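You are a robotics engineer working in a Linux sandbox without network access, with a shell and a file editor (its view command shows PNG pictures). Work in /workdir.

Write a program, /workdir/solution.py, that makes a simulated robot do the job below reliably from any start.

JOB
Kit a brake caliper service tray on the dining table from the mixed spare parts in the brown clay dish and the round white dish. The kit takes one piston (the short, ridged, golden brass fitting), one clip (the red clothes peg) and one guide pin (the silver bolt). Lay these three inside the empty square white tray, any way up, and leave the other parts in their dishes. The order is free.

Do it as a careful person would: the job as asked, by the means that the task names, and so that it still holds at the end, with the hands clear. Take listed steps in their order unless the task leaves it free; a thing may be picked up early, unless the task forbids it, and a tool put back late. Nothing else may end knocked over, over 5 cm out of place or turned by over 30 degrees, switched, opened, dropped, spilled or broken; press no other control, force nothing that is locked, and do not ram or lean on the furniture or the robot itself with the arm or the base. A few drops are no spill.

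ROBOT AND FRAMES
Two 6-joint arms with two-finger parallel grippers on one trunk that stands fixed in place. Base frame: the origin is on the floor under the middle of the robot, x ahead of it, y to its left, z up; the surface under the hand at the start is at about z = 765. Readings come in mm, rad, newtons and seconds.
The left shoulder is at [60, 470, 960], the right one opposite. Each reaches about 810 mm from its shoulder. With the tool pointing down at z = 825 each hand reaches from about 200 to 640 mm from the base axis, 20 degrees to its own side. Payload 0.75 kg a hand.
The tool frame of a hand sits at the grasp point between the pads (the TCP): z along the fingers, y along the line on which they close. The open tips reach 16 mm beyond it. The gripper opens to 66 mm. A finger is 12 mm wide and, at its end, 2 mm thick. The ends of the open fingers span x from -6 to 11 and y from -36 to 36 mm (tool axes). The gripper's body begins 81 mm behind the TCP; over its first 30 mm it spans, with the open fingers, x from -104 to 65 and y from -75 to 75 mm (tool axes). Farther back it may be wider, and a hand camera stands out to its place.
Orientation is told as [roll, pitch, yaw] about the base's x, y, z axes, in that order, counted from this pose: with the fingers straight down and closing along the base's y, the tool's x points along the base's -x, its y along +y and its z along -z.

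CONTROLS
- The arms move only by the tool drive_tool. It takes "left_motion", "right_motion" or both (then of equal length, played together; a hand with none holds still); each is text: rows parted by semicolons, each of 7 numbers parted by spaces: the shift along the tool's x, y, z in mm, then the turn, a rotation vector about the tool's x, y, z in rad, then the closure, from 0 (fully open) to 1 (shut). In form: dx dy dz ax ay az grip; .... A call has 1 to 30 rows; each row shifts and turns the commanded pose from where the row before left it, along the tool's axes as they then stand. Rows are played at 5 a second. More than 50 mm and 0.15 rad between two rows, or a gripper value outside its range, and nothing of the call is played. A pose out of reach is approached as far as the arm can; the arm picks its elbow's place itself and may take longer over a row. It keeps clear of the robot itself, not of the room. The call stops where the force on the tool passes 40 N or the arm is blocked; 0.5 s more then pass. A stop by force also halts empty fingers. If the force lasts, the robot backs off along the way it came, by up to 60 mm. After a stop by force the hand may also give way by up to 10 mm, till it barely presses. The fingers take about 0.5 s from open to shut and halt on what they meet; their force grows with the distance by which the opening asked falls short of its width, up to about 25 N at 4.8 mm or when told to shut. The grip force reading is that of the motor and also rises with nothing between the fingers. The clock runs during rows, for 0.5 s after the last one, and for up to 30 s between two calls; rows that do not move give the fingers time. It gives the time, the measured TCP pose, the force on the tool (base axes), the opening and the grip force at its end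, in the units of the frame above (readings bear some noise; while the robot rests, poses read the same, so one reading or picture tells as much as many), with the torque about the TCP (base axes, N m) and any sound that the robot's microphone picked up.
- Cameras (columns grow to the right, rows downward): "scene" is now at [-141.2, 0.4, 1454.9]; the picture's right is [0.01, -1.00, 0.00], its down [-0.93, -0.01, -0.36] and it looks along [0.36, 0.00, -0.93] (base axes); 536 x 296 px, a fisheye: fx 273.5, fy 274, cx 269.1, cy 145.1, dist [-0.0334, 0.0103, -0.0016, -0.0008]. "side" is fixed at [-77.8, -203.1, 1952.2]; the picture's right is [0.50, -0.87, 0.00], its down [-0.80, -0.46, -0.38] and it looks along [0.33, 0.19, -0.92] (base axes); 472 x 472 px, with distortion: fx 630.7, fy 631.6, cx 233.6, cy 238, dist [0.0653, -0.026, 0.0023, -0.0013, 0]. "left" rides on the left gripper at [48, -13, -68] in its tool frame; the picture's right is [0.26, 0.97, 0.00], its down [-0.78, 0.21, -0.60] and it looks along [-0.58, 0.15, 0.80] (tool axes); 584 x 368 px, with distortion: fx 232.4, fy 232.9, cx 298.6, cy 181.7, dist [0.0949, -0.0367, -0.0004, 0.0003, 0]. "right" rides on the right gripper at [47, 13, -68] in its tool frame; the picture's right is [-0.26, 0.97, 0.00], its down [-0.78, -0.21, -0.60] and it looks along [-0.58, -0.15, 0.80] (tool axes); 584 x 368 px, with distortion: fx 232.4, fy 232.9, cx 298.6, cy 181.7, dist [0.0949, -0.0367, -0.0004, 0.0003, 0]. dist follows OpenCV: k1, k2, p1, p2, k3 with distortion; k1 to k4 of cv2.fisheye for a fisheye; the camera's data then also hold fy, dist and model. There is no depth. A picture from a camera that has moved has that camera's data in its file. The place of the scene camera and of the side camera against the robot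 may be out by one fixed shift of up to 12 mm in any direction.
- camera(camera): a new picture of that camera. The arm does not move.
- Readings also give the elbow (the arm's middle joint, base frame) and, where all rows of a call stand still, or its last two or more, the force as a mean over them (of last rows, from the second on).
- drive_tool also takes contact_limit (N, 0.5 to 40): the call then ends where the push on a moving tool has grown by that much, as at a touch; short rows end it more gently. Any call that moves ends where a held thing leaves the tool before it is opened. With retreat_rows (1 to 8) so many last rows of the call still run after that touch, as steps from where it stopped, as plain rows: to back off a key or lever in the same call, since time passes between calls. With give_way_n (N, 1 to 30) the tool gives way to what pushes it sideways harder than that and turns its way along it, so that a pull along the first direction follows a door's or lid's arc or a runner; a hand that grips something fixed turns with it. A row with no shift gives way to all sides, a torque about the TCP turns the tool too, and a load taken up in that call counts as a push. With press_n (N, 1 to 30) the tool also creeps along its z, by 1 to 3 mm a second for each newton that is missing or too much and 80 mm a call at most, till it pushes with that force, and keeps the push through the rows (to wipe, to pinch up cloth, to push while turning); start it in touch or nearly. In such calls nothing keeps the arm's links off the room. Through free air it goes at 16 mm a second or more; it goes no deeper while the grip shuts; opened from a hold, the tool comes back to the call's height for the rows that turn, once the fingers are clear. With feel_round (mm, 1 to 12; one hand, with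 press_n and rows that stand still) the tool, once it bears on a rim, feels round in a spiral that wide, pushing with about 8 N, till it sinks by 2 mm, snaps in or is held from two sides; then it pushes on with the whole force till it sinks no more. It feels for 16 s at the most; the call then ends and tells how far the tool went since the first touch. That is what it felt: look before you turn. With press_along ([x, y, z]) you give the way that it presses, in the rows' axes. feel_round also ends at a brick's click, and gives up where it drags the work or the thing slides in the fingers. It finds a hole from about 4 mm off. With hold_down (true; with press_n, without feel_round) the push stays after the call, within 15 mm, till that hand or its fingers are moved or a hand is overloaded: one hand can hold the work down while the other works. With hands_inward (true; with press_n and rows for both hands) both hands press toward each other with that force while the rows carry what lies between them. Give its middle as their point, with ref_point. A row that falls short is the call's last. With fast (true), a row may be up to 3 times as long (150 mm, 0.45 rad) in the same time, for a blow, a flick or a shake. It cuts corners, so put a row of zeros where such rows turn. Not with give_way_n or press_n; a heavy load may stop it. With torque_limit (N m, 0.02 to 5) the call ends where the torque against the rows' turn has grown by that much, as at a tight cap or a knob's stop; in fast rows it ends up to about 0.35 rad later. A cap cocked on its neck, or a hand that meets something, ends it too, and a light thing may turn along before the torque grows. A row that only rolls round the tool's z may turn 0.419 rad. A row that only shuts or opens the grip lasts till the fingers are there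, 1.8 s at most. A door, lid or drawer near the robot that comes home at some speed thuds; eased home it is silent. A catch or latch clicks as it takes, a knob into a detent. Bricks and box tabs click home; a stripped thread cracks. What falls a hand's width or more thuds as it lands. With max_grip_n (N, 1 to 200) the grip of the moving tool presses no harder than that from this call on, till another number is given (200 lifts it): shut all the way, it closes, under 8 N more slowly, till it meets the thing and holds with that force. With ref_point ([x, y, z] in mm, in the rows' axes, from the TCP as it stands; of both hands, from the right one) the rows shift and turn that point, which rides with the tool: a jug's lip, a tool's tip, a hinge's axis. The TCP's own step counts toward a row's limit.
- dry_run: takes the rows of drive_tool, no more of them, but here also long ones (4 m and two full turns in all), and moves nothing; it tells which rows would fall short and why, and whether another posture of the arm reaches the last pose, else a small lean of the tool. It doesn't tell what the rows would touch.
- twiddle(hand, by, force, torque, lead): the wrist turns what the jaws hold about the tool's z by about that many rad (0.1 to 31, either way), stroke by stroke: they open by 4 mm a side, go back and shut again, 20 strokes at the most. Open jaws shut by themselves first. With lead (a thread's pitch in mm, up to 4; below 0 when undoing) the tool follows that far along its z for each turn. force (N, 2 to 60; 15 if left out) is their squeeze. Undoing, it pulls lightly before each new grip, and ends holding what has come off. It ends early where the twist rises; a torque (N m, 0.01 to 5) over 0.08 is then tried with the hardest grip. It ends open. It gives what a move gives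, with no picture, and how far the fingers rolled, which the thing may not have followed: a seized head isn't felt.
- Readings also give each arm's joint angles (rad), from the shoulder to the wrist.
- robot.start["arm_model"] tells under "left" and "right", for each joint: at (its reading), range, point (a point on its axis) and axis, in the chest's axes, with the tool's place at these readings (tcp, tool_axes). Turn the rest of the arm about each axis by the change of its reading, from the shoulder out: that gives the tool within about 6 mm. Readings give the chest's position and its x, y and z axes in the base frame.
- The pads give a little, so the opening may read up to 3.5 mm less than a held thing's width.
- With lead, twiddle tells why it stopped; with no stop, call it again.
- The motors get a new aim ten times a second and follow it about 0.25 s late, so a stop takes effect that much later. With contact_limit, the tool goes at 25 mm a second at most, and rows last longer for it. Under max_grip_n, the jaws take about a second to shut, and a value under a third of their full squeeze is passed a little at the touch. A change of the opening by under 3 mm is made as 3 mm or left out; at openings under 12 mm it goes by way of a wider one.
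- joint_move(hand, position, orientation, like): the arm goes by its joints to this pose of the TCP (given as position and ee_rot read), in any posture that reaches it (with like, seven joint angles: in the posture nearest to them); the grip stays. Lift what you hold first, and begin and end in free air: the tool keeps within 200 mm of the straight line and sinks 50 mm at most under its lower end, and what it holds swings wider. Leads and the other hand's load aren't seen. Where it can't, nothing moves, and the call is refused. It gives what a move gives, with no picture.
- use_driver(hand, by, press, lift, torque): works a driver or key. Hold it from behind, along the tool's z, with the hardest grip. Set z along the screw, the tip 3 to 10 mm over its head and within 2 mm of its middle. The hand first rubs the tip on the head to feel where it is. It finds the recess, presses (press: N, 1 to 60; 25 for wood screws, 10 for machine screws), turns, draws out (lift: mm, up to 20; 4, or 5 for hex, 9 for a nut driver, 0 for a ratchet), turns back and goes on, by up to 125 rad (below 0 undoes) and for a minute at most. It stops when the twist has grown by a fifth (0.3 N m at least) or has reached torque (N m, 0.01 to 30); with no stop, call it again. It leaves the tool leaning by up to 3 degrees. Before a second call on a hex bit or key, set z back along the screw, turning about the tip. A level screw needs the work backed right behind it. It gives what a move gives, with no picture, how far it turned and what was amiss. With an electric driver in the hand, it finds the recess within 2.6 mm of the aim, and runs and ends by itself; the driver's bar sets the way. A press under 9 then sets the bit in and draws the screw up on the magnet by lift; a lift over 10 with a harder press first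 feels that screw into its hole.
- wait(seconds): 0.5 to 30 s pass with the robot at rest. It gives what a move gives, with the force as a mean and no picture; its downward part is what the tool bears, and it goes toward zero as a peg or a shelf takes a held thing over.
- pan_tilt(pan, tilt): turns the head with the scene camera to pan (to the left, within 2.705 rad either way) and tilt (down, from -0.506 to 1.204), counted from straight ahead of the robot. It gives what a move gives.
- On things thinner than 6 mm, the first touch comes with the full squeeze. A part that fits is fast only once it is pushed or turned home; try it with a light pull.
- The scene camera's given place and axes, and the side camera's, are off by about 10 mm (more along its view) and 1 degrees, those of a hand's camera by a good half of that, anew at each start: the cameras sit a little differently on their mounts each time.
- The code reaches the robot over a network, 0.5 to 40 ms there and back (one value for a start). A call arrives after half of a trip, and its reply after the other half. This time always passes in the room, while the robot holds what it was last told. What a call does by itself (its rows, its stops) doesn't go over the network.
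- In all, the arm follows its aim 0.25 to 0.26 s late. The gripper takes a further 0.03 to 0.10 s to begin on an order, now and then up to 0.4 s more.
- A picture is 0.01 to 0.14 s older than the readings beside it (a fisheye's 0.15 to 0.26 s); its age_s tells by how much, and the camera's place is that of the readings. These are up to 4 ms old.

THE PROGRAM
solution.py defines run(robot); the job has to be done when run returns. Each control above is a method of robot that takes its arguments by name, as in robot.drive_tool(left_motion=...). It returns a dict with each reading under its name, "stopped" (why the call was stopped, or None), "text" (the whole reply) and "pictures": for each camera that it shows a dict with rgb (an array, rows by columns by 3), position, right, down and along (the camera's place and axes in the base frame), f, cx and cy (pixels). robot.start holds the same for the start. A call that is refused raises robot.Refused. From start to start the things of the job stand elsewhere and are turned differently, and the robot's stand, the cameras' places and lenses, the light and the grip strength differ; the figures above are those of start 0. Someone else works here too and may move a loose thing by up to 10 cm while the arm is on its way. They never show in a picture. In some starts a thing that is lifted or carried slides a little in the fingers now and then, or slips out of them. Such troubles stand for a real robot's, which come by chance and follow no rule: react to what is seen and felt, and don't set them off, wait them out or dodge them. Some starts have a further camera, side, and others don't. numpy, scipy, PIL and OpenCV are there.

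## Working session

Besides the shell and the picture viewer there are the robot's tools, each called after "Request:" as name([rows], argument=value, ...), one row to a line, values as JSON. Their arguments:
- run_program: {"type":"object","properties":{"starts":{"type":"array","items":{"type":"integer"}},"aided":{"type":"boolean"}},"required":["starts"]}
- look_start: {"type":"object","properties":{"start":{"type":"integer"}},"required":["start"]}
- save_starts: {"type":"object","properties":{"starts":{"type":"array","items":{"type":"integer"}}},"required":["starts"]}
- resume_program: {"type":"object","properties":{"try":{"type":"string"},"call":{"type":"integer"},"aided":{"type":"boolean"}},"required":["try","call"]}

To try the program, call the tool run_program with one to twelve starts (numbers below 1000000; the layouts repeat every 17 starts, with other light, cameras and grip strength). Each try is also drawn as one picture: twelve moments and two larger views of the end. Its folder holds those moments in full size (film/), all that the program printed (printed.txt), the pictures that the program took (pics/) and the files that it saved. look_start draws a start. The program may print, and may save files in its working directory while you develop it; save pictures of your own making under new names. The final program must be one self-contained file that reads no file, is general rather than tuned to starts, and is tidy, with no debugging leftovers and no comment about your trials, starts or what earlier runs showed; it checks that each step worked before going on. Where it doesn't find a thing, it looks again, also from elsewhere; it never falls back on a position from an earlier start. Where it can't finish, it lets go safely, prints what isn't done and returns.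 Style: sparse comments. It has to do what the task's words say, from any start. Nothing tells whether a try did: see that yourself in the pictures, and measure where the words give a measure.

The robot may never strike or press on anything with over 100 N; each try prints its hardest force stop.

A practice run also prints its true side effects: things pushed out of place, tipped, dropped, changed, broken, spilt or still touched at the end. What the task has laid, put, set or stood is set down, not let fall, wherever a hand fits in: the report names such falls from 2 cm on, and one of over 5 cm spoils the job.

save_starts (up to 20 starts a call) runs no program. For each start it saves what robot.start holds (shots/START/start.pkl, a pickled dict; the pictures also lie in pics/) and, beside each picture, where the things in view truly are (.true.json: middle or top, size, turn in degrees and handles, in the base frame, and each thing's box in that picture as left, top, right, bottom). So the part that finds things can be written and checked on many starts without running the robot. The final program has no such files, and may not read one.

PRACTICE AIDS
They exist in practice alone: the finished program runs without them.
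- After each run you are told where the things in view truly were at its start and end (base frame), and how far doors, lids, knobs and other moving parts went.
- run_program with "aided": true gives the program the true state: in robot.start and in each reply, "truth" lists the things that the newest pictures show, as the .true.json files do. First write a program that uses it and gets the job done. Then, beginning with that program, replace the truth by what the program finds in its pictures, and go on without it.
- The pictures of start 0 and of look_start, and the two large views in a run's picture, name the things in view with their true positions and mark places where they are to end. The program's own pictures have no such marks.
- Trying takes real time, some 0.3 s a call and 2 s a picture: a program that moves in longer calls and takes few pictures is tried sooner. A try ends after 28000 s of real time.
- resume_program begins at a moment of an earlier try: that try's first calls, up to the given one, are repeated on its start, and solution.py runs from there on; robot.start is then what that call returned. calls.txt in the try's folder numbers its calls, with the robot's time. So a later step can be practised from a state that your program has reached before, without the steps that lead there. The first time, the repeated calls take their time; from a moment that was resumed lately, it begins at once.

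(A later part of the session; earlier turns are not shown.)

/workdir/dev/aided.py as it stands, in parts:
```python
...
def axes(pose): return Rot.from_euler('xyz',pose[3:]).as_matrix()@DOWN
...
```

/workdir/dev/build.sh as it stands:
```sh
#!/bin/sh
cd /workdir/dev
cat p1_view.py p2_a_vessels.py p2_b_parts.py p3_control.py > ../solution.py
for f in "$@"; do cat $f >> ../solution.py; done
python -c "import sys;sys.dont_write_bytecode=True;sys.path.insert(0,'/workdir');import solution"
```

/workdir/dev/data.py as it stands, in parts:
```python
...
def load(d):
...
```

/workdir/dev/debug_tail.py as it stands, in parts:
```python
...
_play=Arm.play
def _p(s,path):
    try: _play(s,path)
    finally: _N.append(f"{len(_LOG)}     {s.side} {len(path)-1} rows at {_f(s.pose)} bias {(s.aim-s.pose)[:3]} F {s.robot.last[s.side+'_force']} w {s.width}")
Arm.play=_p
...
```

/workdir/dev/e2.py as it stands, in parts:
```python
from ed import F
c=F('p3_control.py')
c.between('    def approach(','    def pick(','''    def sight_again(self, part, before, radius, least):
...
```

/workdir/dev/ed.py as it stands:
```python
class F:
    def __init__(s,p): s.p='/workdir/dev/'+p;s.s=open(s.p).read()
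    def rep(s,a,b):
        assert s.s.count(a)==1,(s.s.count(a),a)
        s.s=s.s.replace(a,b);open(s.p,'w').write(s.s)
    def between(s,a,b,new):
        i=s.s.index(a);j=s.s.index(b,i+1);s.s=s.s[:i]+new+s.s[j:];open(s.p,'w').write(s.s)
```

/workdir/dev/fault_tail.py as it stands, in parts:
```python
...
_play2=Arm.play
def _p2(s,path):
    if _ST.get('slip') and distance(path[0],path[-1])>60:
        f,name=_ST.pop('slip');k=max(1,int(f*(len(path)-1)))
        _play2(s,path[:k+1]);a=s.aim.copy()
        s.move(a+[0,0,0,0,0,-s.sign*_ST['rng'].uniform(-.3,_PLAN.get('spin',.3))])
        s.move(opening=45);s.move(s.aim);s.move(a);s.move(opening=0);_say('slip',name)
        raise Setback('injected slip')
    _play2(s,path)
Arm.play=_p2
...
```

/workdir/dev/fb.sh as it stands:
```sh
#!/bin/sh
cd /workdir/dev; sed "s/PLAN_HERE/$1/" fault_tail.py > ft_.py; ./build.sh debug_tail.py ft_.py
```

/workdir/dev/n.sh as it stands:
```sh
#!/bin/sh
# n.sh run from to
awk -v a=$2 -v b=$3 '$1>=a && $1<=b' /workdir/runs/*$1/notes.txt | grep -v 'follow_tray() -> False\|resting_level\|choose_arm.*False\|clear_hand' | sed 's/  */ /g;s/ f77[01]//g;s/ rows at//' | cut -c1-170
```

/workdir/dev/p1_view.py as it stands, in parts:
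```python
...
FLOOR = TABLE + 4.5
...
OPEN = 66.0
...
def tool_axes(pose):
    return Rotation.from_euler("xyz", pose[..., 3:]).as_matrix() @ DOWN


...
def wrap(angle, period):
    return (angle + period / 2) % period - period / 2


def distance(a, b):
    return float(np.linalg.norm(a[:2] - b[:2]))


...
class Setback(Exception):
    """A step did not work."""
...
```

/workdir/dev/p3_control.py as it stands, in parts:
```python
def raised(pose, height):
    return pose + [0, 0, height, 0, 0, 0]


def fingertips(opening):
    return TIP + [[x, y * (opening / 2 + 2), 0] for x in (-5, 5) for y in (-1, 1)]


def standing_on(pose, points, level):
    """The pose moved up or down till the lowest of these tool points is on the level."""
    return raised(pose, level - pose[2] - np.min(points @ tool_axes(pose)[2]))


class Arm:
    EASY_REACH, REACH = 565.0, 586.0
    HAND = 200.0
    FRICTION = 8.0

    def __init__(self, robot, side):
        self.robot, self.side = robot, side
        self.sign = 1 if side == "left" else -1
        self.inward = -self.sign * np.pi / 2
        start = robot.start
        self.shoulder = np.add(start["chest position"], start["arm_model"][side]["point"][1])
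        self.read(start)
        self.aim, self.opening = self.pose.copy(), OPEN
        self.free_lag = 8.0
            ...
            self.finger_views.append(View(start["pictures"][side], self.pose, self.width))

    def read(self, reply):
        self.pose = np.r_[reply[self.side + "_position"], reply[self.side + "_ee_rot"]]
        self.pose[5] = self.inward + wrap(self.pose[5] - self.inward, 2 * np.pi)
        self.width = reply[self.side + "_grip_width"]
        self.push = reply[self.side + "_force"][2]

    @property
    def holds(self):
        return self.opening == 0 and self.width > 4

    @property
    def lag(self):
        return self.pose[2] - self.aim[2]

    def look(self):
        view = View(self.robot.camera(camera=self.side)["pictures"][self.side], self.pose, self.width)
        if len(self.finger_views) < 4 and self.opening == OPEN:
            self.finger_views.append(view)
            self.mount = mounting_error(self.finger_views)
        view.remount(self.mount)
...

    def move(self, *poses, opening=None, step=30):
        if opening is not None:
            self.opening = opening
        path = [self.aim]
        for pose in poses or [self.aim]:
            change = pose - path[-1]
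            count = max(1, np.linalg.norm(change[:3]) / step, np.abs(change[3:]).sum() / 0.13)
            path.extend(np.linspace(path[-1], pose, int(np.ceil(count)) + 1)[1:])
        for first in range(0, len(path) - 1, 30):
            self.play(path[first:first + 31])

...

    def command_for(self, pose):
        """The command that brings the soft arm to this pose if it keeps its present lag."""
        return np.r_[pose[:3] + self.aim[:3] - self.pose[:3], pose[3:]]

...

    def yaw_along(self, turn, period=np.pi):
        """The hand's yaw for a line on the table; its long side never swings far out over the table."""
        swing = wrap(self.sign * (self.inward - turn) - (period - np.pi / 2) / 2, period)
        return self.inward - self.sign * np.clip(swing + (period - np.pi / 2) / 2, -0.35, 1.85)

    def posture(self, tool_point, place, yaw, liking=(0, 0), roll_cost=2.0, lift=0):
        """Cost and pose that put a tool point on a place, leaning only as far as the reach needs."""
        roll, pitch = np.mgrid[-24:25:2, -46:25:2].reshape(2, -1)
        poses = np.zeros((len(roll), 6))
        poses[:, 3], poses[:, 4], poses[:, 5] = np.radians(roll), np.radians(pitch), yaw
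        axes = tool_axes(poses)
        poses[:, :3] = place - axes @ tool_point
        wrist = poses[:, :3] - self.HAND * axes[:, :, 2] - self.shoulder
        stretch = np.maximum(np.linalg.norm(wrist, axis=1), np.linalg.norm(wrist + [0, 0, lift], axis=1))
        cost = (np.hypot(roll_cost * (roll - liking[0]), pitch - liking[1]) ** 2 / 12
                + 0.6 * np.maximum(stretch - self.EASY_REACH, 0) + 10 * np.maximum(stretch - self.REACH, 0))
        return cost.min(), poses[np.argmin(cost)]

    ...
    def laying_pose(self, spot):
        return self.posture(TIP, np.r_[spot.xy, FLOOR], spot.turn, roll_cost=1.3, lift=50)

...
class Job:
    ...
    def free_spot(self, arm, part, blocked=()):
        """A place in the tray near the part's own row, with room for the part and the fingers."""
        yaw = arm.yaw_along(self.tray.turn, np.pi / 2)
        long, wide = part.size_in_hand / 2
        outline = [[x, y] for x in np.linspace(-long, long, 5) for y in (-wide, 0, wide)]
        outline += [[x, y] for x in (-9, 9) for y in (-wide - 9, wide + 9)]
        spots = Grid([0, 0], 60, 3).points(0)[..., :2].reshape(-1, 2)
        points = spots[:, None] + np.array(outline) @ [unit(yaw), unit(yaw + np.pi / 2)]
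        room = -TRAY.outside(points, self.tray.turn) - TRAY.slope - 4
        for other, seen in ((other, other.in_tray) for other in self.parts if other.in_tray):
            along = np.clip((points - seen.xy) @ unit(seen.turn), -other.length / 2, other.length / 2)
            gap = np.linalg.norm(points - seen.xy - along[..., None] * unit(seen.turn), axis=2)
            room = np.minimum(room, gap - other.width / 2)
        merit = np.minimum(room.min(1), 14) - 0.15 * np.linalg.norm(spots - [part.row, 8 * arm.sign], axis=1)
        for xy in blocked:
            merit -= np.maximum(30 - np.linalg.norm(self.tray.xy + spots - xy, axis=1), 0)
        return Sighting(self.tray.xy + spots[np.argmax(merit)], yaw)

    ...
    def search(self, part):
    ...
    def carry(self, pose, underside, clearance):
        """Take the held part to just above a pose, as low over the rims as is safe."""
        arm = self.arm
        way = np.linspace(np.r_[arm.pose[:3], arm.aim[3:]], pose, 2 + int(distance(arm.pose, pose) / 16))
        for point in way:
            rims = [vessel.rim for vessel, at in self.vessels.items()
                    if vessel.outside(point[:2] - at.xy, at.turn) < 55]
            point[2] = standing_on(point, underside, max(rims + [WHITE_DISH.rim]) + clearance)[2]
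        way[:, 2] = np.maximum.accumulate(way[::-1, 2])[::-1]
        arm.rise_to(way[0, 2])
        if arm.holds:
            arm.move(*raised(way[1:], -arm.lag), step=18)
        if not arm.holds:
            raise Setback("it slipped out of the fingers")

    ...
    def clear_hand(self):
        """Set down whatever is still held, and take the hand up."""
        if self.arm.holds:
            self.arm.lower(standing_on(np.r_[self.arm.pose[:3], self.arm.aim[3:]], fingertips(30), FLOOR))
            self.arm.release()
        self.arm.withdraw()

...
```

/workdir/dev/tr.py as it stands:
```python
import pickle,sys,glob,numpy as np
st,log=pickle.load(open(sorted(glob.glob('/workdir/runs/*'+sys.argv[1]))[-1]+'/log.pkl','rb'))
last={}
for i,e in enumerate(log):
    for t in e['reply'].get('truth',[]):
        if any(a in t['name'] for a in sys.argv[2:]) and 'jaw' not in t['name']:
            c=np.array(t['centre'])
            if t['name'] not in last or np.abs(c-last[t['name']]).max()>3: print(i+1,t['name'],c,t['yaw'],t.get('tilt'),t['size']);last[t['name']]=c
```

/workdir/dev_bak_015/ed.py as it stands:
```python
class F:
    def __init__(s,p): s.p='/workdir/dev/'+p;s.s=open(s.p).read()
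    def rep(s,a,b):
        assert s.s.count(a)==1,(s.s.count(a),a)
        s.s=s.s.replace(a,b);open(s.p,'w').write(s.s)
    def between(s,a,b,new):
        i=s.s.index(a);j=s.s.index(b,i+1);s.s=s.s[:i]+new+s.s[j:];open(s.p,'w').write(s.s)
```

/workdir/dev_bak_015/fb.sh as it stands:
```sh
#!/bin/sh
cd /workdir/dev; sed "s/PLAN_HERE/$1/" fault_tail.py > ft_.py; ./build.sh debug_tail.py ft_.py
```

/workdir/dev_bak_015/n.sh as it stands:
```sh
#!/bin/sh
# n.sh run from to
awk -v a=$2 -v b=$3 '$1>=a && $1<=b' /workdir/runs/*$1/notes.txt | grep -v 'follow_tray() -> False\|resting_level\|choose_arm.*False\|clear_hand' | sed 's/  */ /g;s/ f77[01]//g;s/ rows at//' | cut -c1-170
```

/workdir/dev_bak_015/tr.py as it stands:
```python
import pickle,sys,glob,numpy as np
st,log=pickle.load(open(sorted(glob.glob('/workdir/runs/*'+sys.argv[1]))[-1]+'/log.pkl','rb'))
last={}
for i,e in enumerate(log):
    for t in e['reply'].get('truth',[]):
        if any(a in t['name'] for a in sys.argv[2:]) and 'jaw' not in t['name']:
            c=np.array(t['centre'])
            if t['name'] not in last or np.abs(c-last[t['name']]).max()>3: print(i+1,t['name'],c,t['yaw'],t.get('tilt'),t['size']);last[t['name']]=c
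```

```bash
cd /workdir/dev; ./n.sh 018_start10 192 222 | cut -c1-190; python - <<'E'
import pickle
st,L=pickle.load(open('/workdir/runs/018_start10/log.pkl','rb'))
print(L[197]['reply']['text'][:900])
E
python tr.py 018_start10 "enamel tray" "coach bolt" | awk '$1>185' | cut -c1-70 | head -30
```

```text
192 right 1 [595.6 -97.8 789.1 -9.7 -24.2 94.1] bias [ 0.3 -1.7 -2.9] F [-30.3, -16.1, 3.2] w 12.9
193 right 2 [598.7 -95. 801.7 -9.3 -24.3 93.9] bias [ 2.1 -1. 0.5] F [-34.0, -19.2, -0.1] w 12.9
193 pick( guide pin <598,-95 -85d s0.72 f766>) -> . 
194 find_vessel( tray [465. 70.] 125) -> <465,70 0d s1.04> 
194 find_vessel( tray [465. 70.] 4) -> <465,70 0d s1.04> 
195 right 2 [595.2 -97.2 806.7 -7.5 -23.4 93.2] bias [ 5.6 1.2 22.2] F [-15.8, -8.4, -6.7] w 12.9
196 right 2 [594.4 -98.6 817.4 -6.8 -23. 92.9] bias [ 6.4 2.6 33.2] F [-4.5, -2.6, -10.1] w 12.9
197 right 1 [595. -98.2 829.4 -6.9 -23. 92.9] bias [ 5.8 2.2 32.2] F [-5.9, -2.5, -10.0] w 12.9
198 right 13 [589.1 -90.5 841. -7.9 -22.6 93.2] bias [0. 0. 0.] F [-29.7, -17.5, -1.1] w 12.9
198 carry( [457.8 32.5 797.4 -8. -16. 90. ] . 15) !! the arm was stopped (stopped in row 3 (right hand): the force on the tool passed its limit at 40 N (the readings are 
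198 lay( guide pin .) !! the arm was stopped (stopped in row 3 (right hand): the force on the tool passed its limit at 40 N (the readings are from after the stop); the co
199 find_vessel( tray [465. 70.] 125) -> <465,70 0d s1.07> 
199 find_vessel( tray [465. 70.] 4) -> <465,70 0d s1.07> 
200 right 13 [459. 28.2 818.2 -7.5 -15.5 90. ] bias [-1.2 4.3 9.2] F [-15.1, -18.3, -2.6] w 12.9
200 carry( [457.8 32.5 797.4 -8. -16. 90. ] . 15) -> None 
201 find_vessel( tray [465. 70.] 125) -> <440,148 -12d s0.84> 
201 find_vessel( tray [465. 70.] 4) -> <462,68 12d s0.00> 
201 follow_tray() -> True 
202 right 1 [457.7 26.7 819.7 -7.1 -14.9 89.8] bias [ 0.1 5.8 17.9] F [-9.0, -12.5, -6.3] w 12.9
203 right 1 [457.6 26.5 824.9 -6.9 -14.6 89.8] bias [ 0.2 6. 21.4] F [-6.6, -9.5, -7.4] w 12.7
204 right 1 [458. 27.3 829.3 -6.9 -14.6 89.8] bias [-0.2 5.2 20.6] F [-7.9, -9.6, -7.9] w 12.7
205 right 5 [440.6 90.4 845.7 -8. -27.3 78.2] bias [-2.8 4.9 0.5] F [-17.1, -25.2, 1.1] w 12.7
205 carry( [437.8 95.3 795.6 -8. -28. 78. ] . 15) -> None 
206 find_vessel( tray [440. 147.5] 125) -> <440,148 -12d s0.63> 
206 find_vessel( tray [440. 147.5] 4) -> <440,148 -12d s0.63> 
207 right 2 [438.9 94.4 837.9 -8.1 -27.5 78.1] bias [-3.1 4.3 -1.7] F [-16.8, -25.2, 1.5] w 12.7
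208 right 2 [439.6 96.7 832.4 -8.4 -28. 78.3] bias [-4.6 2.6 -6.2] F [-3.0, -5.9, 3.8] w 12.7
209 right 2 [439. 97.5 823.4 -8.5 -28.3 78.3] bias [-5.3 0.8 -7.2] F [6.5, 7.5, 5.4] w 12.7
210 right 2 [437.9 95. 811.4 -8.5 -28.2 78.2] bias [-5. 1.7 -5.2] F [7.5, 9.5, 3.8] w 12.7
211 right 2 [438.5 96. 804.4 -8.6 -28.5 78.2] bias [-5.7 0.9 -8. ] F [2.1, 1.8, 5.2] w 12.7
212 right 1 [438.6 96.1 801. -8.6 -28.6 78.1] bias [-6.3 0.3 -8.6] F [4.0, 7.7, 4.7] w 12.7
213 right 1 [437.8 95.1 795.9 -8.6 -28.5 78.1] bias [-6.1 0.7 -7.5] F [5.9, 8.5, 5.5] w 12.7
213 lower(right [437.8 95.3 795.6 -8. -28. 78. ]) -> 0.3 
214 right 1 [437.8 95. 795.7 -8.6 -28.5 78.1] bias [-6.1 0.8 -7.3] F [0.6, -0.3, -0.8] w 24.8
215 right 2 [439.3 97.3 806.9 -8.3 -28.2 77.9] bias [-4.3 3.5 -2.5] F [-19.2, -30.1, 2.6] w 24.8
216 right 2 [436.6 94.1 811. -7.5 -26.4 77.5] bias [-1.6 6.7 19.4] F [-8.3, -13.3, -5.3] w 24.8
217 right 2 [435.7 93.2 822.6 -7.1 -25.7 77.4] bias [-0.7 7.6 29.7] F [-1.9, -4.3, -8.9] w 24.8
218 right 1 [435.5 93.4 832.4 -7.1 -25.7 77.4] bias [-0.5 7.4 30.2] F [-2.2, -4.8, -9.0] w 24.8
218 lay( guide pin .) -> None 
218 transfer( guide pin) -> None 
219 right 3 [436.1 94.7 867.8 -7.1 -25.8 77.4] bias [-1.1 6.1 29.4] F [-2.2, -4.9, -9.0] w 24.8
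220 find_vessel( tray [440. 147.5] 125) -> <442,145 -12d s0.65> 
220 find_vessel( tray [440. 147.5] 4) -> <442,145 -12d s0.65> 
221 right 3 [439.9 49.7 853.2 -3.4 -22.9 89.4] bias [-1. 1.3 20.2] F [21.4, 26.8, -3.8] w 65.8
t: 240.9
left_position: [282.7, 459.4, 999.0]
left_ee_rot: [-0.002, -0.021, -1.567]
left_force: [2.5, -0.3, 1.5]
left_torque: [0.07, 0.13, 0.02]
left_grip_width: 66.0
left_gripper_force: 0.0
left_joint angles: [0.03, -0.429, 0.0, 2.197, 0.021, 1.375, -1.543]
left_elbow: [-10.8, 472.1, 1258.0]
right_position: [589.1, -90.5, 841.0]
right_ee_rot: [-0.138, -0.394, 1.627]
right_force: [-29.7, -17.5, -1.1]
right_torque: [0.14, -0.39, -0.13]
right_grip_width: 12.9
right_gripper_force: 32.6
right_joint angles: [0.538, 1.059, 0.0, 0.614, 0.302, 1.169, -1.14]
right_elbow: [309.9, -320.9, 1055.0]
right joints allow a turn about the tool's z of: [4.189, -1.92]
chest position: [0.0, -0.1, 959.9]
chest axes: [[1.0, 0.0, 0.0], [0.0, 1.0, 0.0], [0.0, 0.0, 1.0]]
head pan, tilt: [0.0, 0.799]
stops so far: 1, the hardest at 40 N
stopped in row 3 (right hand): the force on the tool passed its limit at 40 N 
193 coach bolt [601. -93. 787.] -92.0 9 [46.0, 14.0, 14.0]
195 coach bolt [597. -96. 792.] -92.0 7 [46.0, 14.0, 14.0]
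196 coach bolt [596. -97. 803.] -92.0 7 [46.0, 14.0, 14.0]
197 coach bolt [597. -97. 815.] -92.0 7 [46.0, 14.0, 14.0]
198 coach bolt [591. -89. 826.] -92.0 8 [46.0, 14.0, 14.0]
200 enamel tray [463. 127. 776.] -99.0 0 [180.0, 180.0, 20.0]
200 coach bolt [461.  27. 802.] -95.0 11 [46.0, 14.0, 14.0]
203 coach bolt [460.  26. 809.] -95.0 12 [46.0, 14.0, 14.0]
204 coach bolt [460.  26. 814.] -95.0 12 [46.0, 14.0, 14.0]
205 coach bolt [444.  92. 830.] -107.0 8 [46.0, 14.0, 14.0]
207 coach bolt [442.  96. 822.] -107.0 8 [46.0, 14.0, 14.0]
208 coach bolt [443.  98. 817.] -107.0 8 [46.0, 14.0, 14.0]
209 coach bolt [443.  99. 808.] -107.0 9 [46.0, 14.0, 14.0]
210 coach bolt [441.  97. 795.] -107.0 9 [46.0, 14.0, 14.0]
211 coach bolt [442.  97. 789.] -107.0 9 [46.0, 14.0, 14.0]
212 coach bolt [442.  97. 785.] -107.0 9 [46.0, 14.0, 14.0]
213 coach bolt [441.  96. 780.] -107.0 9 [46.0, 14.0, 14.0]
```

```bash
cd /workdir/dev; ./n.sh 018_start8 194 222 | grep -v find_vessel | cut -c1-170; python - <<'E'
import pickle
st,L=pickle.load(open('/workdir/runs/018_start8/log.pkl','rb'))
for i in (208,210): print(L[i]['reply']['text'][:1100]);print()
print(st['arm_model']['right']['range'])
E
```

```text
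194 right 20 [495.5 -59.4 842.6 -8.5 0.1 195.5] bias [ 0.5 -1. -4.9] F [-24.8, -21.5, -0.7] w 41.9
195 find_part( guide pin <491,-61 43d s0.56 f766> 22) -> <491,-59 47d s0.40 f766> 
196 right 2 [493.5 -60.7 855.4 -8.1 -0.9 196.1] bias [2.5 0.3 6.7] F [-15.1, -13.0, -4.4] w 41.9
197 right 1 [493.3 -60.7 864.6 -8.1 -1. 196.3] bias [2.7 0.3 9.1] F [-13.0, -10.2, -5.4] w 41.9
198 right 1 [504.7 -72.5 878.8 -8.1 -0.9 195.8] bias [ 2.8 -1.2 8. ] F [-13.8, -10.6, -5.1] w 66.0
199 find_part( guide pin <491,-61 43d s0.56 f766> 30) -> <490,-59 49d s0.62 f766> 
200 right 20 [487. -66.8 815. -4.6 -14.8 69.6] bias [ 2.8 1. 17.2] F [19.8, 17.6, -5.7] w 41.9
201 find_part( guide pin <490,-59 49d s0.62 f766> 22) -> <497,-57 41d s0.65 f766> 
202 right 4 [485.8 -67.7 863.1 -4.5 -14.4 69.7] bias [ 4. 1.9 21.1] F [-0.2, -0.4, -8.9] w 41.9
203 right 1 [485.7 -68.3 866.7 -4.5 -14.3 69.6] bias [ 4.1 2.5 21.4] F [1.7, -0.8, -9.4] w 41.9
204 right 20 [504.8 -53.6 851.1 -8.3 2. 195.8] bias [-0.4 -2.1 -5.9] F [-19.7, -17.2, 0.6] w 41.9
205 find_part( guide pin <497,-57 41d s0.65 f766> 22) -> <492,-57 46d s0.40 f766> 
205 approach( guide pin <488,-59 45d s0.59 f766> 32) !! it was lost from view
205 pick( guide pin <488,-59 45d s0.59 f766>) !! it was lost from view
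205 transfer( guide pin) !! it was lost from view
206 right 2 [503.7 -54.5 858.4 -8.2 1.6 196. ] bias [ 0.7 -1.2 2.7] F [-18.9, -16.9, -3.7] w 41.9
207 right 1 [504. -54.2 868.2 -8.2 1.7 196.1] bias [ 0.4 -1.5 1.5] F [7.8, 7.5, 2.1] w 41.9
209 NOTE right hand out of reach, approached as far as the arm can: row 5 (row 5: joint 2 at its end (1 is at the shoulder); short by 12.0 mm and 0.105 rad)
209 right 19 [472.9 -23.5 876.8 -7.1 -2.9 173.7] bias [-122.8 129.3 0.3] F [-7.3, -7.4, 3.1] w 66.0
211 NOTE right hand out of reach, approached as far as the arm can: row 3 (row 3: the arm is stretched; short by 20.0 mm and 0.017 rad)
211 right 5 [476. -35.3 900.4 -5.7 -1.7 173.4] bias [-146.2 78.1 77. ] F [4.1, 4.4, -5.7] w 66.0
213 find_part( piston <374,187 -6d s0.75> 100) -> <374,187 85d s0.00> 
213 find_part( piston <372,190 -3d s0.77> 100) -> <372,190 6d s0.00> 
213 find_part( clip <374,187 -6d s0.75> 100) -> <371,86 -5d s0.10> 
213 find_part( clip <372,190 -3d s0.77> 100) -> <361,86 -3d s0.00> 
213 inspect_tray( (130 240)) -> None <376,186 -3d s0.00>{}
214 NOTE right hand out of reach, approached as far as the arm can: row 4 (row 4: the arm is stretched; short by 8.0 mm and 0.0 rad)
214 right 19 [520.9 -82.5 941.7 -7.8 1.7 173.4] bias [-240.9 -377.5 58.3] F [-9.1, -6.0, -0.1] w 66.0
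214 park(right) -> None 
216 left 7 [ 341.5 271.5 1012.9 0.6 0. -90.1] bias [ 0.9 -4.2 -2.4] F [-10.2, 8.8, -7.4] w 66.0
218 left 5 [360.6 223.6 905.8 0.9 -0.2 -90.1] bias [-1.7 -2.5 -5.3] F [2.8, -1.9, 6.5] w 66.0
220 find_part( piston <376,200 -6d s0.85> 100) -> <418,207 -90d s0.94> 
220 find_part( piston <381,213 -3d s0.87> 100) -> <421,220 -89d s0.92> 
220 find_part( clip <376,200 -6d s0.85> 100) -> <336,215 90d s0.97> 
220 find_part( clip <381,213 -3d s0.87> 100) -> <340,225 -90d s0.95> 
220 inspect_tray( (240 130)) -> None <372,192 -3d s0.00>{piston:<42,7 -90d s0.94> clip:<-40,14 90d s0.97>}
220 choose_arm( clip <329,205 90d s0.00> 8) -> True 
221 left 4 [305.3 269.6 966.7 0.2 0.5 -90. ] bias [-4. 0.5 3.8] F [11.2, -8.7, 0.0] w 66.0
222 find_part( clip <329,205 0d s0.00> 130) -> <338,221 -90d s0.97> 
222 search( clip) -> <338,221 -90d s0.97> 
222 transfer( clip) -> None 
t: 270.9
left_position: [282.9, 461.2, 998.0]
left_ee_rot: [-0.003, -0.007, -1.572]
left_force: [9.4, -2.4, -2.1]
left_torque: [-0.08, -0.42, 0.06]
left_grip_width: 66.0
left_gripper_force: 0.1
left_joint angles: [0.033, -0.428, 0.0, 2.199, 0.007, 1.374, -1.541]
left_elbow: [-10.1, 472.0, 1258.1]
right_position: [472.9, -23.5, 876.8]
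right_ee_rot: [-0.124, -0.051, 3.031]
right_force: [-7.3, -7.4, 3.1]
right_torque: [0.18, -0.27, -0.01]
right_grip_width: 66.0
right_gripper_force: 0.2
right_joint angles: [0.785, 1.157, 0.0, 0.251, 0.117, 1.667, -2.229]
right_elbow: [271.0, -258.9, 1025.9]
right hand out of reach, approached as far as the arm can: row 5 (row 5: joint 2 at its end (1 is at the shoulder); short by 12.0 mm and 0.105 rad)
right joints allow a turn about the tool's z of: [5.236, -0.698]
chest position: [0.3, 0.1, 960.0]
chest axes: [[1.0, 0.0, 0.0], [0.0, 1.0, 0.0], [0.0, 0.0, 1.0]]
head pan, tilt: [-0.002, 0.799]

t: 272.1
left_position: [283.0, 461.2, 998.0]
left_ee_rot: [-0.003, -0.007, -1.572]
left_force: [9.2, -2.1, -2.2]
left_torque: [-0.08, -0.41, 0.07]
left_grip_width: 66.0
left_gripper_force: 0.1
left_joint angles: [0.033, -0.428, 0.0, 2.199, 0.007, 1.374, -1.541]
left_elbow: [-10.1, 472.0, 1258.1]
right_position: [476.0, -35.3, 900.4]
right_ee_rot: [-0.099, -0.03, 3.027]
right_force: [4.1, 4.4, -5.7]
right_torque: [0.07, 0.04, 0.0]
right_grip_width: 66.0
right_gripper_force: 0.1
right_joint angles: [0.778, 1.129, 0.0, 0.225, 0.086, 1.728, -2.232]
right_elbow: [271.1, -261.9, 1034.1]
right hand out of reach, approached as far as the arm can: row 3 (row 3: the arm is stretched; short by 20.0 mm and 0.017 rad)
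right joints allow a turn about the tool's z of: [5.236, -0.698]
chest position: [0.3, 0.1, 960.0]
chest axes: [[1.0, 0.0, 0.0], [0.0, 1.0, 0.0], [0.0, 0.0, 1.0]]
head pan, tilt: [-0.002, 0.799]

[[-3.05433, 3.05433], [-1.81514, 1.22173], [0.0, 0.0], [0.03491, 3.10669], [-3.05433, 3.05433], [-1.8326, 2.19911], [-3.05433, 3.05433]]
```

```bash
cd /workdir/dev; ./n.sh 018_start16 244 255 | grep -v find_vessel | cut -c1-150 | head -12; python - <<'E'
import pickle
for r,i in (('018_start10',197),('016_start3',185)):
    st,L=pickle.load(open(f'/workdir/runs/{r}/log.pkl','rb'))
    print(L[i]['reply']['stopped'])
st,L=pickle.load(open('/workdir/runs/018_start8/log.pkl','rb'))
print(L[208]['reply']['stopped'],list(L[208]['reply'].keys()))
E
cat > e4.py <<'E'
from ed import F
c=F('p3_control.py')
c.rep('''class Arm:
''','''def between(a, b, count):
    """Poses from a to b; the lean changes evenly in the base frame, which keeps them in reach."""
    poses = np.linspace(a, b, count + 1)
    ends = [complex(*pose[3:5]) * np.exp(1j * pose[5]) for pose in (a, b)]
    lean = np.linspace(*ends, count + 1) * np.exp(-1j * poses[:, 5])
    poses[:, 3], poses[:, 4] = lean.real, lean.imag
    return poses


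def pose_gap(a, b):
    return np.linalg.norm((a - b) * [1, 1, 1, 100, 100, 100], axis=-1)


class Arm:
''')
c.between('    def move(self','    def command_for','''    def stretch(self, pose):
        wrist = pose[..., :3] - self.HAND * tool_axes(pose)[..., 2]
        return np.linalg.norm(wrist - self.shoulder, axis=-1)

    def move(self, *poses, opening=None, step=30):
        if opening is not None:
            self.opening = opening
        ahead, stops = poses or [self.aim], 0
        while ahead:
            path = [self.aim]
            for pose in ahead:
                change = pose - path[-1]
                count = max(1, np.linalg.norm(change[:3]) / step, np.abs(change[3:]).sum() / 0.12)
                path.extend(between(path[-1], pose, int(np.ceil(count)))[1:])
            path, ahead = path[:31], path[31:]
            stopped = self.play(path)
            if stopped:
                stops += 1
                # At long reach the joints' friction alone can read as a large sideways force.
                friction = "force" in stopped and self.stretch(self.pose) > 530 and self.push < 15
                if stops > 2 or not friction:
                    raise Setback(f"the arm was stopped ({stopped})")
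                ahead = path[1 + np.argmin(pose_gap(path[:-1], self.pose)):] + ahead

    def play(self, path):
        rows = []
        for a, b in zip(path, path[1:]):
            turn = Rotation.from_matrix(tool_axes(a).T @ tool_axes(b)).as_rotvec()
            row = np.r_[(b[:3] - a[:3]) @ tool_axes(a), turn, 1 - self.opening / OPEN]
            rows.append(" ".join(f"{value:.5f}" for value in row))
        try:
            reply = self.robot.drive_tool(**{self.side + "_motion": "; ".join(rows)})
        except self.robot.Refused as refusal:
            raise Setback(f"a move was refused ({refusal})") from refusal
        self.read(reply)
        fell_short = "out of reach" in reply["text"] or pose_gap(path[-1], self.pose) > 70
        stopped = reply["stopped"] or fell_short and "out of reach"
        self.aim = self.pose.copy() if stopped else path[-1]
        return stopped

''')
c.between('    def yaw_along','    def posture','''    def yaw_along(self, turn):
        """The yaw for a line on the table, keeping the hand's long side towards the robot."""
        middle = np.pi / 4 + np.clip(self.sign * (self.inward - self.aim[5]), -0.2, 0.2)
        swing = middle + wrap(self.sign * (self.inward - turn) - middle, np.pi)
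        return self.inward - self.sign * np.clip(swing, -0.35, 1.85)

''')
c.rep('''        axes = tool_axes(poses)
        poses[:, :3] = place - axes @ tool_point
        wrist = poses[:, :3] - self.HAND * axes[:, :, 2] - self.shoulder
        stretch = np.maximum(np.linalg.norm(wrist, axis=1), np.linalg.norm(wrist + [0, 0, lift], axis=1))
''','''        poses[:, :3] = place - tool_axes(poses) @ tool_point
        stretch = np.maximum(self.stretch(poses), self.stretch(raised(poses, lift)))
''')
c.rep('arm.yaw_along(self.tray.turn, np.pi / 2)','arm.yaw_along(wrap(self.tray.turn, np.pi / 2) + np.pi / 2)')
c.rep('''        way = np.linspace(np.r_[arm.pose[:3], arm.aim[3:]], pose, 2 + int(distance(arm.pose, pose) / 16))
''','''        way = between(arm.here, pose, 1 + int(distance(arm.pose, pose) / 16))
''')
c.rep('standing_on(np.r_[self.arm.pose[:3], self.arm.aim[3:]], fingertips(30), FLOOR)','standing_on(self.arm.here, fingertips(30), FLOOR)')
c.rep('''    @property
    def lag(self):''','''    @property
    def here(self):
        return np.r_[self.pose[:3], self.aim[3:]]

    @property
    def lag(self):''')
c.rep('raised(way[1:], -arm.lag)','raised(way[1:], max(-arm.lag, arm.SAG))')
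c.rep('    FRICTION = 8.0\n','    FRICTION = 8.0\n    SAG = 16.0\n')
E
python e4.py
cat > cb.py <<'E'
# command height above the planned way in each carry, and how low the arm ended
import re,glob,sys,numpy as np
R=[]
for d in sorted(glob.glob(sys.argv[1])):
    L=open(d+'/notes.txt').read().split('\n');mv=[]
    for l in L:
        m=re.search(r'rows at \[(.*?)\] bias \[(.*?)\]',l)
        if m: mv.append([float(m.group(1).split()[2]),float(m.group(2).split()[2])])
        if ' carry(' in l and '!!' not in l: R.append([mv[-2][1],mv[-1][1],mv[-2][1]-mv[-1][1]])
print(np.percentile(R,[0,5,25,50,75,95,100],axis=0).round(1))
E
python cb.py '/workdir/runs/01[05]*'
```

```text
244 right 6 [ 292.6 -200.6 863.2 -6.3 1.4 136.7] bias [-52. 170.8 83.5] F [1.5, -0.9, -9.5] w 39.8
245 right 1 [ 291.8 -199.7 867.2 -6.3 1.3 136.7] bias [-51.2 169.9 83.3] F [1.8, 0.2, -10.6] w 39.8
246 right 6 [ 441.7 -215. 834.2 -8.1 1. 136.7] bias [-103.6 79.8 50.2] F [-12.6, -7.5, 1.6] w 66.0
247 find_part( clip <348,-105 -85d s0.60 f766> 30) -> <349,-106 -85d s0.60 f766> 
248 right 11 [ 307.2 -202.9 794. -6.6 1.1 136.4] bias [-62.2 172. 80.4] F [9.9, 9.6, -7.3] w 39.8
249 find_part( clip <349,-106 -85d s0.60 f766> 22) -> <349,-106 -45d s-0.35 f766> 
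250 right 6 [ 295.4 -198.6 863.6 -6.4 1.3 136.6] bias [-50.4 167.7 83.8] F [1.7, 0.5, -9.4] w 39.8
251 right 1 [ 295.4 -197.9 866.9 -6.4 1.3 136.6] bias [-50.4 167. 83.9] F [2.2, 0.7, -10.9] w 39.8
252 right 6 [ 442.7 -214.2 834. -8.2 1. 136.1] bias [-103.6 78.6 50.4] F [-11.8, -8.2, 1.3] w 66.0
253 find_part( clip <349,-106 -85d s0.60 f766> 30) -> <348,-105 -85d s0.58 f766> 
254 right 11 [ 308.2 -203.9 794.1 -6.6 1. 136.4] bias [-64.3 172.1 80.5] F [9.6, 9.6, -7.2] w 39.8
255 find_part( clip <348,-105 -85d s0.58 f766> 22) -> <348,-105 -45d s-0.37 f766> 
stopped in row 3 (right hand): the force on the tool passed its limit at 40 N (the readings are from after the stop); the commanded pose is now the measured one
stopped in row 2 (right hand): the force on the tool passed its limit at 40 N (the readings are from after the stop); the commanded pose is now the measured one
None ['stopped', 'text', 't', 'left_position', 'left_ee_rot', 'left_force', 'left_torque', 'left_grip_width', 'left_gripper_force', 'left_joint angles', 'left_elbow', 'right_position', 'right_ee_rot', 'right_force', 'right_torque', 'right_grip_width', 'right_gripper_force', 'right_joint angles', 'right_elbow', 'right hand out of reach, approached as far as the arm can', "right joints allow a turn about the tool's z of", 'chest position', 'chest axes', 'head pan, tilt', 'truth', 'pictures']
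[[ 6.2 -5.8  6. ]
 [ 8.3 -4.8  8.7]
 [10.3 -3.7 12.6]
 [13.6 -1.9 17.3]
 [22.2  0.2 18.5]
 [27.3  9.2 24.1]
 [29.9 10.6 28.7]]
```

```bash
cd /workdir/dev; cat > e5.py <<'E'
from ed import F
c=F('p3_control.py')
c.rep('    SAG = 16.0\n','')
c.rep('''            arm.move(*raised(way[1:], max(-arm.lag, arm.SAG)), step=18)
''','''            sag = np.interp(arm.stretch(way).max(), [500, 585], [8, 20])
            arm.move(*raised(way[1:], max(-arm.lag, sag)), step=18)
''')
d=F('debug_tail.py')
d.rep('    try: _play(s,path)\n','''    try:
        r=_play(s,path)
        if r: print('STOP',len(_LOG),r[:70])
        return r
''')
d=F('fault_tail.py')
d.rep("        raise Setback('injected slip')\n    _play2(s,path)","        raise Setback('injected slip')\n    return _play2(s,path)")
E
python e5.py; ./build.sh; python - <<'E'
import sys;sys.dont_write_bytecode=True;sys.path.insert(0,'/workdir')
from solution import *
rng=np.random.default_rng(0);m=0
for _ in range(3000):
    a,b=[np.r_[0,0,0,rng.uniform(-.42,.42),rng.uniform(-.8,.42),rng.uniform(0,3.4)] for _ in'ab']
    if _%2: b[3:5]=a[3:5]
    p=between(a,b,int(np.ceil(max(1,np.abs(b-a).sum()/0.12))));R=Rotation.from_matrix(tool_axes(p))
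    assert np.allclose(p[-1],b) and np.allclose(p[0],a)
    m=max(m,(R[:-1].inv()*R[1:]).magnitude().max())
print('largest row turn',m)
E
./fb.sh "{'seed':2,('move','piston'):1,('move','guide pin'):1,('move','clip'):1}"
```

```text
largest row turn 0.15028080876238673
```

Request:
run_program(starts=[10,16,8], aided=true)

```text
start 10: the program ran to its end; ended at 370 s after 272 calls; force stops 3, the hardest at 40 N; side effects: none; picture: runs/019_start10/film.png
truly, at the start (base frame, mm): hose coupling middle [501.0, 250.0, 782.0], turned -90.0 degrees; enamel tray middle [486.0, 50.0, 776.0], turned -90.0 degrees; clothes peg middle [456.0, -150.0, 773.0], turned -90.0 degrees; coach bolt middle [521.0, -150.0, 777.0], turned -90.0 degrees; clothes peg jaw middle [456.0, -155.0, 781.0], turned to -0.0 degrees (shut 0.0, open 11.0); saucer dish middle [486.0, -150.0, 777.0], turned -90.0 degrees; hex nut middle [489.0, -190.0, 774.0], turned -90.0 degrees; basil plant middle [707.0, -103.0, 943.0], turned -82.0 degrees; clay casserole dish middle [526.0, 250.0, 787.0], turned -90.0 degrees; plant saucer middle [710.0, -105.0, 774.0], turned -82.0 degrees; battery cell middle [556.0, 250.0, 778.0], turned -90.0 degrees
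truly, at the end (base frame, mm): hose coupling middle [521.0, 57.0, 781.0], turned 0.0 degrees; enamel tray middle [487.0, 50.0, 776.0], turned -90.0 degrees; clothes peg middle [443.0, 74.0, 773.0], turned -92.0 degrees; coach bolt middle [468.0, 24.0, 777.0], turned -96.0 degrees; clay casserole dish middle [527.0, 250.0, 787.0], turned -90.0 degrees; hex nut middle [489.0, -190.0, 774.0], turned -90.0 degrees; battery cell middle [557.0, 250.0, 778.0], turned -90.0 degrees; saucer dish middle [486.0, -150.0, 777.0], turned -90.0 degrees
truly, parts that move: clothes peg jaw turns from 0 (shut) to 11 (open) degrees: -0 at the start, -0 to -0 on the way, -0 at the end
42 FAULT moved piston -> ([428.0, 216.0, 777.0], -72.0, 0)
85 FAULT moved guide pin -> ([597.0, -95.0, 773.0], -89.0, 0)
122 FAULT moved clip -> ([406.0, -238.0, 769.0], -40.0, 1)
STOP 201 stopped in row 3 (right hand): the force on the tool passed its limit 
STOP 202 stopped in row 4 (right hand): the force on the tool passed its limit 
STOP 203 stopped in row 5 (right hand): the force on the tool passed its limit 
SETBACK 203 carry the arm was stopped (stopped in row 5 (right hand): the force on the tool passed its limit
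The piston, the clip and the guide pin lie in the tray.

start 16: the program ran to its end; ended at 370 s after 265 calls; force stops 0; side effects: none; picture: runs/019_start16/film.png
truly, at the start (base frame, mm): hose coupling middle [483.0, 250.0, 782.0], turned -90.0 degrees; enamel tray middle [468.0, 50.0, 776.0], turned -90.0 degrees; clothes peg middle [438.0, -150.0, 773.0], turned -90.0 degrees; coach bolt middle [503.0, -150.0, 777.0], turned -90.0 degrees; clothes peg jaw middle [438.0, -155.0, 781.0], turned to -0.0 degrees (shut 0.0, open 11.0); hex nut middle [471.0, -190.0, 774.0], turned -90.0 degrees; saucer dish middle [468.0, -150.0, 777.0], turned -90.0 degrees; clay casserole dish middle [508.0, 250.0, 787.0], turned -90.0 degrees; battery cell middle [538.0, 250.0, 778.0], turned -90.0 degrees; basil plant middle [690.0, -103.0, 943.0], turned -82.0 degrees; plant saucer middle [693.0, -105.0, 774.0], turned -82.0 degrees
truly, at the end (base frame, mm): hose coupling middle [496.0, 56.0, 781.0], turned -23.0 degrees; enamel tray middle [468.0, 50.0, 776.0], turned -90.0 degrees; clothes peg middle [418.0, 49.0, 773.0], turned -90.0 degrees; coach bolt middle [452.0, 25.0, 777.0], turned -91.0 degrees; clay casserole dish middle [507.0, 250.0, 787.0], turned -90.0 degrees; hex nut middle [471.0, -190.0, 774.0], turned -90.0 degrees; battery cell middle [537.0, 250.0, 778.0], turned -90.0 degrees; saucer dish middle [468.0, -150.0, 777.0], turned -90.0 degrees
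truly, parts that move: clothes peg jaw turns from 0 (shut) to 11 (open) degrees: -0 at the start, -0 to -0 on the way, -0 at the end
44 FAULT moved piston -> ([403.0, 278.0, 777.0], -131.0, 0)
78 FAULT moved guide pin -> ([605.0, -151.0, 773.0], -93.0, 90)
113 FAULT moved clip -> ([343.0, -111.0, 769.0], -87.0, 0)
The piston, the clip and the guide pin lie in the tray.

start 8: the program ran to its end; ended at 259 s after 198 calls; force stops 0; side effects: none; picture: runs/019_start8/film.png
truly, at the start (base frame, mm): hose coupling middle [385.0, 389.0, 782.0], turned -90.0 degrees; enamel tray middle [370.0, 189.0, 776.0], turned -90.0 degrees; clothes peg middle [340.0, -11.0, 773.0], turned -90.0 degrees; coach bolt middle [405.0, -11.0, 777.0], turned -90.0 degrees; clothes peg jaw middle [340.0, -16.0, 781.0], turned to -0.0 degrees (shut 0.0, open 11.0); saucer dish middle [370.0, -11.0, 777.0], turned -90.0 degrees; hex nut middle [373.0, -51.0, 774.0], turned -90.0 degrees; clay casserole dish middle [410.0, 389.0, 787.0], turned -90.0 degrees; battery cell middle [440.0, 389.0, 778.0], turned -90.0 degrees; basil plant middle [592.0, 37.0, 943.0], turned -82.0 degrees; plant saucer middle [595.0, 35.0, 774.0], turned -82.0 degrees; woven tablecloth middle [703.0, 277.0, 717.0], its own corners [[128.0, 974.0, 464.0], [230.0, -577.0, 532.0], [1236.0, -541.0, 530.0], [1203.0, 1015.0, 472.0]], 63% lying open
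truly, at the end (base frame, mm): hose coupling middle [413.0, 201.0, 781.0], turned -87.0 degrees; enamel tray middle [370.0, 189.0, 776.0], turned -90.0 degrees; clothes peg middle [330.0, 202.0, 773.0], turned -90.0 degrees; coach bolt middle [367.0, 199.0, 777.0], turned -90.0 degrees; clay casserole dish middle [410.0, 389.0, 787.0], turned -90.0 degrees; battery cell middle [440.0, 389.0, 778.0], turned -90.0 degrees; clothes peg jaw middle [330.0, 196.0, 781.0], turned to -0.0 degrees (shut 0.0, open 11.0)
truly, parts that move: clothes peg jaw turns from 0 (shut) to 11 (open) degrees: -0 at the start, -0 to -0 on the way, -0 at the end
39 FAULT moved piston -> ([314.0, 479.0, 777.0], -126.0, 0)
75 FAULT moved guide pin -> ([494.0, -46.0, 773.0], -97.0, 0)
The piston, the clip and the guide pin lie in the tray.
```

```bash
cd /workdir/dev; ./n.sh 019_start10 194 207 | grep -v find_vessel | cut -c1-120; cat > fm.py <<'E'
# force reading against joint lag
import pickle,glob,sys,numpy as np
for r,a,b in (('019_start10',194,206),('016_start3',179,187),('007_start105',0,0)):
    st,L=pickle.load(open(f'/workdir/runs/{r}/log.pkl','rb'))
    for i,e in enumerate(L):
        R=e['reply']
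        if e['call']=='drive_tool' and (a<=i<b or R['stopped']):
            s='right' if 'right_motion' in e['args'] else 'left'
            print(r[-5:],i+1,R['t'],np.round(R[s+'_joint angles'],2)[[0,1,3,5]],round(np.linalg.norm(R[s+'_force'])),bool(R['stopped']),np.round([float(x) for x in e['args'][s+'_motion'].split(';')[0].split()],2)[:6])
E
python fm.py
```

```text
194 right 1 [593.1 -94.1 788.3 -10.1 -24.2 95.3] bias [-0.8 -2.1 -4.2] F [-0.9, 0.8, 4.1] w 32.0
194 lower(right [592.4 -96.3 788.5 -10. -24. 95. ]) -> -0.2 
195 right 1 [593.9 -94.2 788.4 -10.3 -24.1 95.2] bias [-1.6 -2. -4.3] F [12.0, 6.9, 3.9] w 12.9
196 right 2 [596.4 -93.2 798.3 -9.6 -23.9 94.6] bias [0.8 0.5 1.8] F [-32.9, -18.7, 2.0] w 12.9
196 pick( guide pin <597,-94 -88d s0.71 f766>) -> . 
198 right 3 [592. -95.7 803.9 -7.7 -23. 93.8] bias [ 5.2 3. 25.5] F [-13.5, -8.0, -6.7] w 12.9
199 right 2 [590.7 -95.9 818.9 -6.7 -22.8 93.4] bias [ 6.5 3.2 34.2] F [-5.1, -2.6, -9.5] w 12.9
200 right 1 [591.3 -95.7 828.8 -6.8 -22.8 93.5] bias [ 5.9 3. 33. ] F [-5.6, -3.2, -10.1] w 12.9
201 right 12 [586. -88.4 842.7 -8.1 -22.7 93.8] bias [0. 0. 0.] F [-31.6, -19.1, -0.1] w 12.9
202 right 12 [571.7 -75.4 837.1 -7.5 -21.8 93.4] bias [0. 0. 0.] F [-25.9, -15.6, -1.2] w 12.9
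203 right 12 [566.3 -70.2 838.5 -7.8 -21.3 92.9] bias [0. 0. 0.] F [-11.9, -8.0, -0.5] w 12.9
203 carry( [464.8 27.7 796.6 -8. -16. 90. ] . 15) !! the arm was stopped (stopped in row 5 (right hand): the force on th
203 lay( guide pin .) !! the arm was stopped (stopped in row 5 (right hand): the force on the tool passed its limit at 4
205 right 9 [464.8 23.6 835.4 -7.6 -15.4 89.9] bias [-0. 4.1 11.2] F [-11.9, -15.0, -5.1] w 12.7
205 carry( [464.8 27.7 796.6 -8. -16. 90. ] . 15) -> None 
207 right 2 [466. 27.4 840.8 -8.2 -16.1 90. ] bias [-1.2 3.2 -4.2] F [-21.1, -25.7, 0.1] w 12.7
art10 195 269.7 [0.52 1.1  0.73 0.99] 14 False [ 0.  0.  0.  0. -0. -0.]
art10 196 270.6 [0.52 1.11 0.67 1.04] 38 False [-4.63 -3.72 -6.14  0.   -0.   -0.  ]
art10 198 273.9 [0.52 1.11 0.65 1.1 ] 17 False [-3.97 -1.55 -8.79 -0.   -0.    0.  ]
art10 199 274.9 [0.52 1.1  0.61 1.16] 11 False [ -4.82  -1.88 -10.66   0.    -0.     0.  ]
art10 200 275.6 [0.52 1.09 0.59 1.18] 12 False [-3.54 -1.38 -7.83  0.   -0.    0.  ]
art10 201 276.5 [0.54 1.04 0.64 1.16] 37 True [-8.760e+00  1.182e+01  4.320e+00 -0.000e+00  1.000e-02  0.000e+00]
art10 202 277.8 [0.58 1.03 0.68 1.14] 30 True [-1.068e+01  4.540e+00 -5.380e+00  1.000e-02 -0.000e+00 -0.000e+00]
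art10 203 279.2 [0.6  1.02 0.7  1.12] 14 True [-5.18 -2.75 -9.76  0.02 -0.01 -0.  ]
art10 205 283.7 [0.86 1.   0.72 1.13] 20 False [-1.360e+01  1.016e+01 -4.820e+00  0.000e+00  1.000e-02  0.000e+00]
tart3 180 238.9 [0.97 1.03 0.76 1.09] 35 False [-4.44 -2.27 -6.94  0.    0.    0.  ]
tart3 181 239.8 [0.97 1.03 0.73 1.14] 16 False [ -3.14  -1.32 -12.54   0.     0.     0.  ]
tart3 182 240.9 [0.97 1.03 0.71 1.19] 8 False [-2.23 -0.93 -8.88  0.    0.    0.  ]
tart3 183 241.6 [0.97 1.02 0.69 1.22] 10 False [ -3.07  -1.29 -12.26   0.     0.     0.  ]
tart3 184 242.7 [0.97 1.01 0.57 1.34] 8 False [ -2.82  -1.18 -11.26   0.     0.     0.  ]
tart3 186 245.3 [0.97 0.96 0.63 1.32] 38 True [25.2   4.85 -5.2  -0.04  0.03 -0.03]
tart3 187 248.0 [0.66 0.16 1.7  1.3 ] 19 False [ 2.362e+01  1.270e+00 -1.380e+01 -1.000e-02  2.000e-02 -1.000e-02]
rt105 120 159.2 [0.99 0.95 0.65 1.45] 35 True [ 18.97 -17.27  -4.66  -0.     0.02  -0.03]
```

```bash
cd /workdir/dev; python - <<'E'
from ed import F
c=F('p3_control.py')
c.rep('565.0, 586.0','565.0, 582.0')
c.rep('roll_cost=1.3, lift=50','roll_cost=1.3, lift=70')
c.rep('.sum() / 0.12)','.sum() / 0.115)')
E
./fb.sh "{'seed':7,('slip','piston'):(.1,.9),('slip','guide pin'):(.1,.9),('slip','clip'):(.1,.9)}"
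```

```text
(no output)
```

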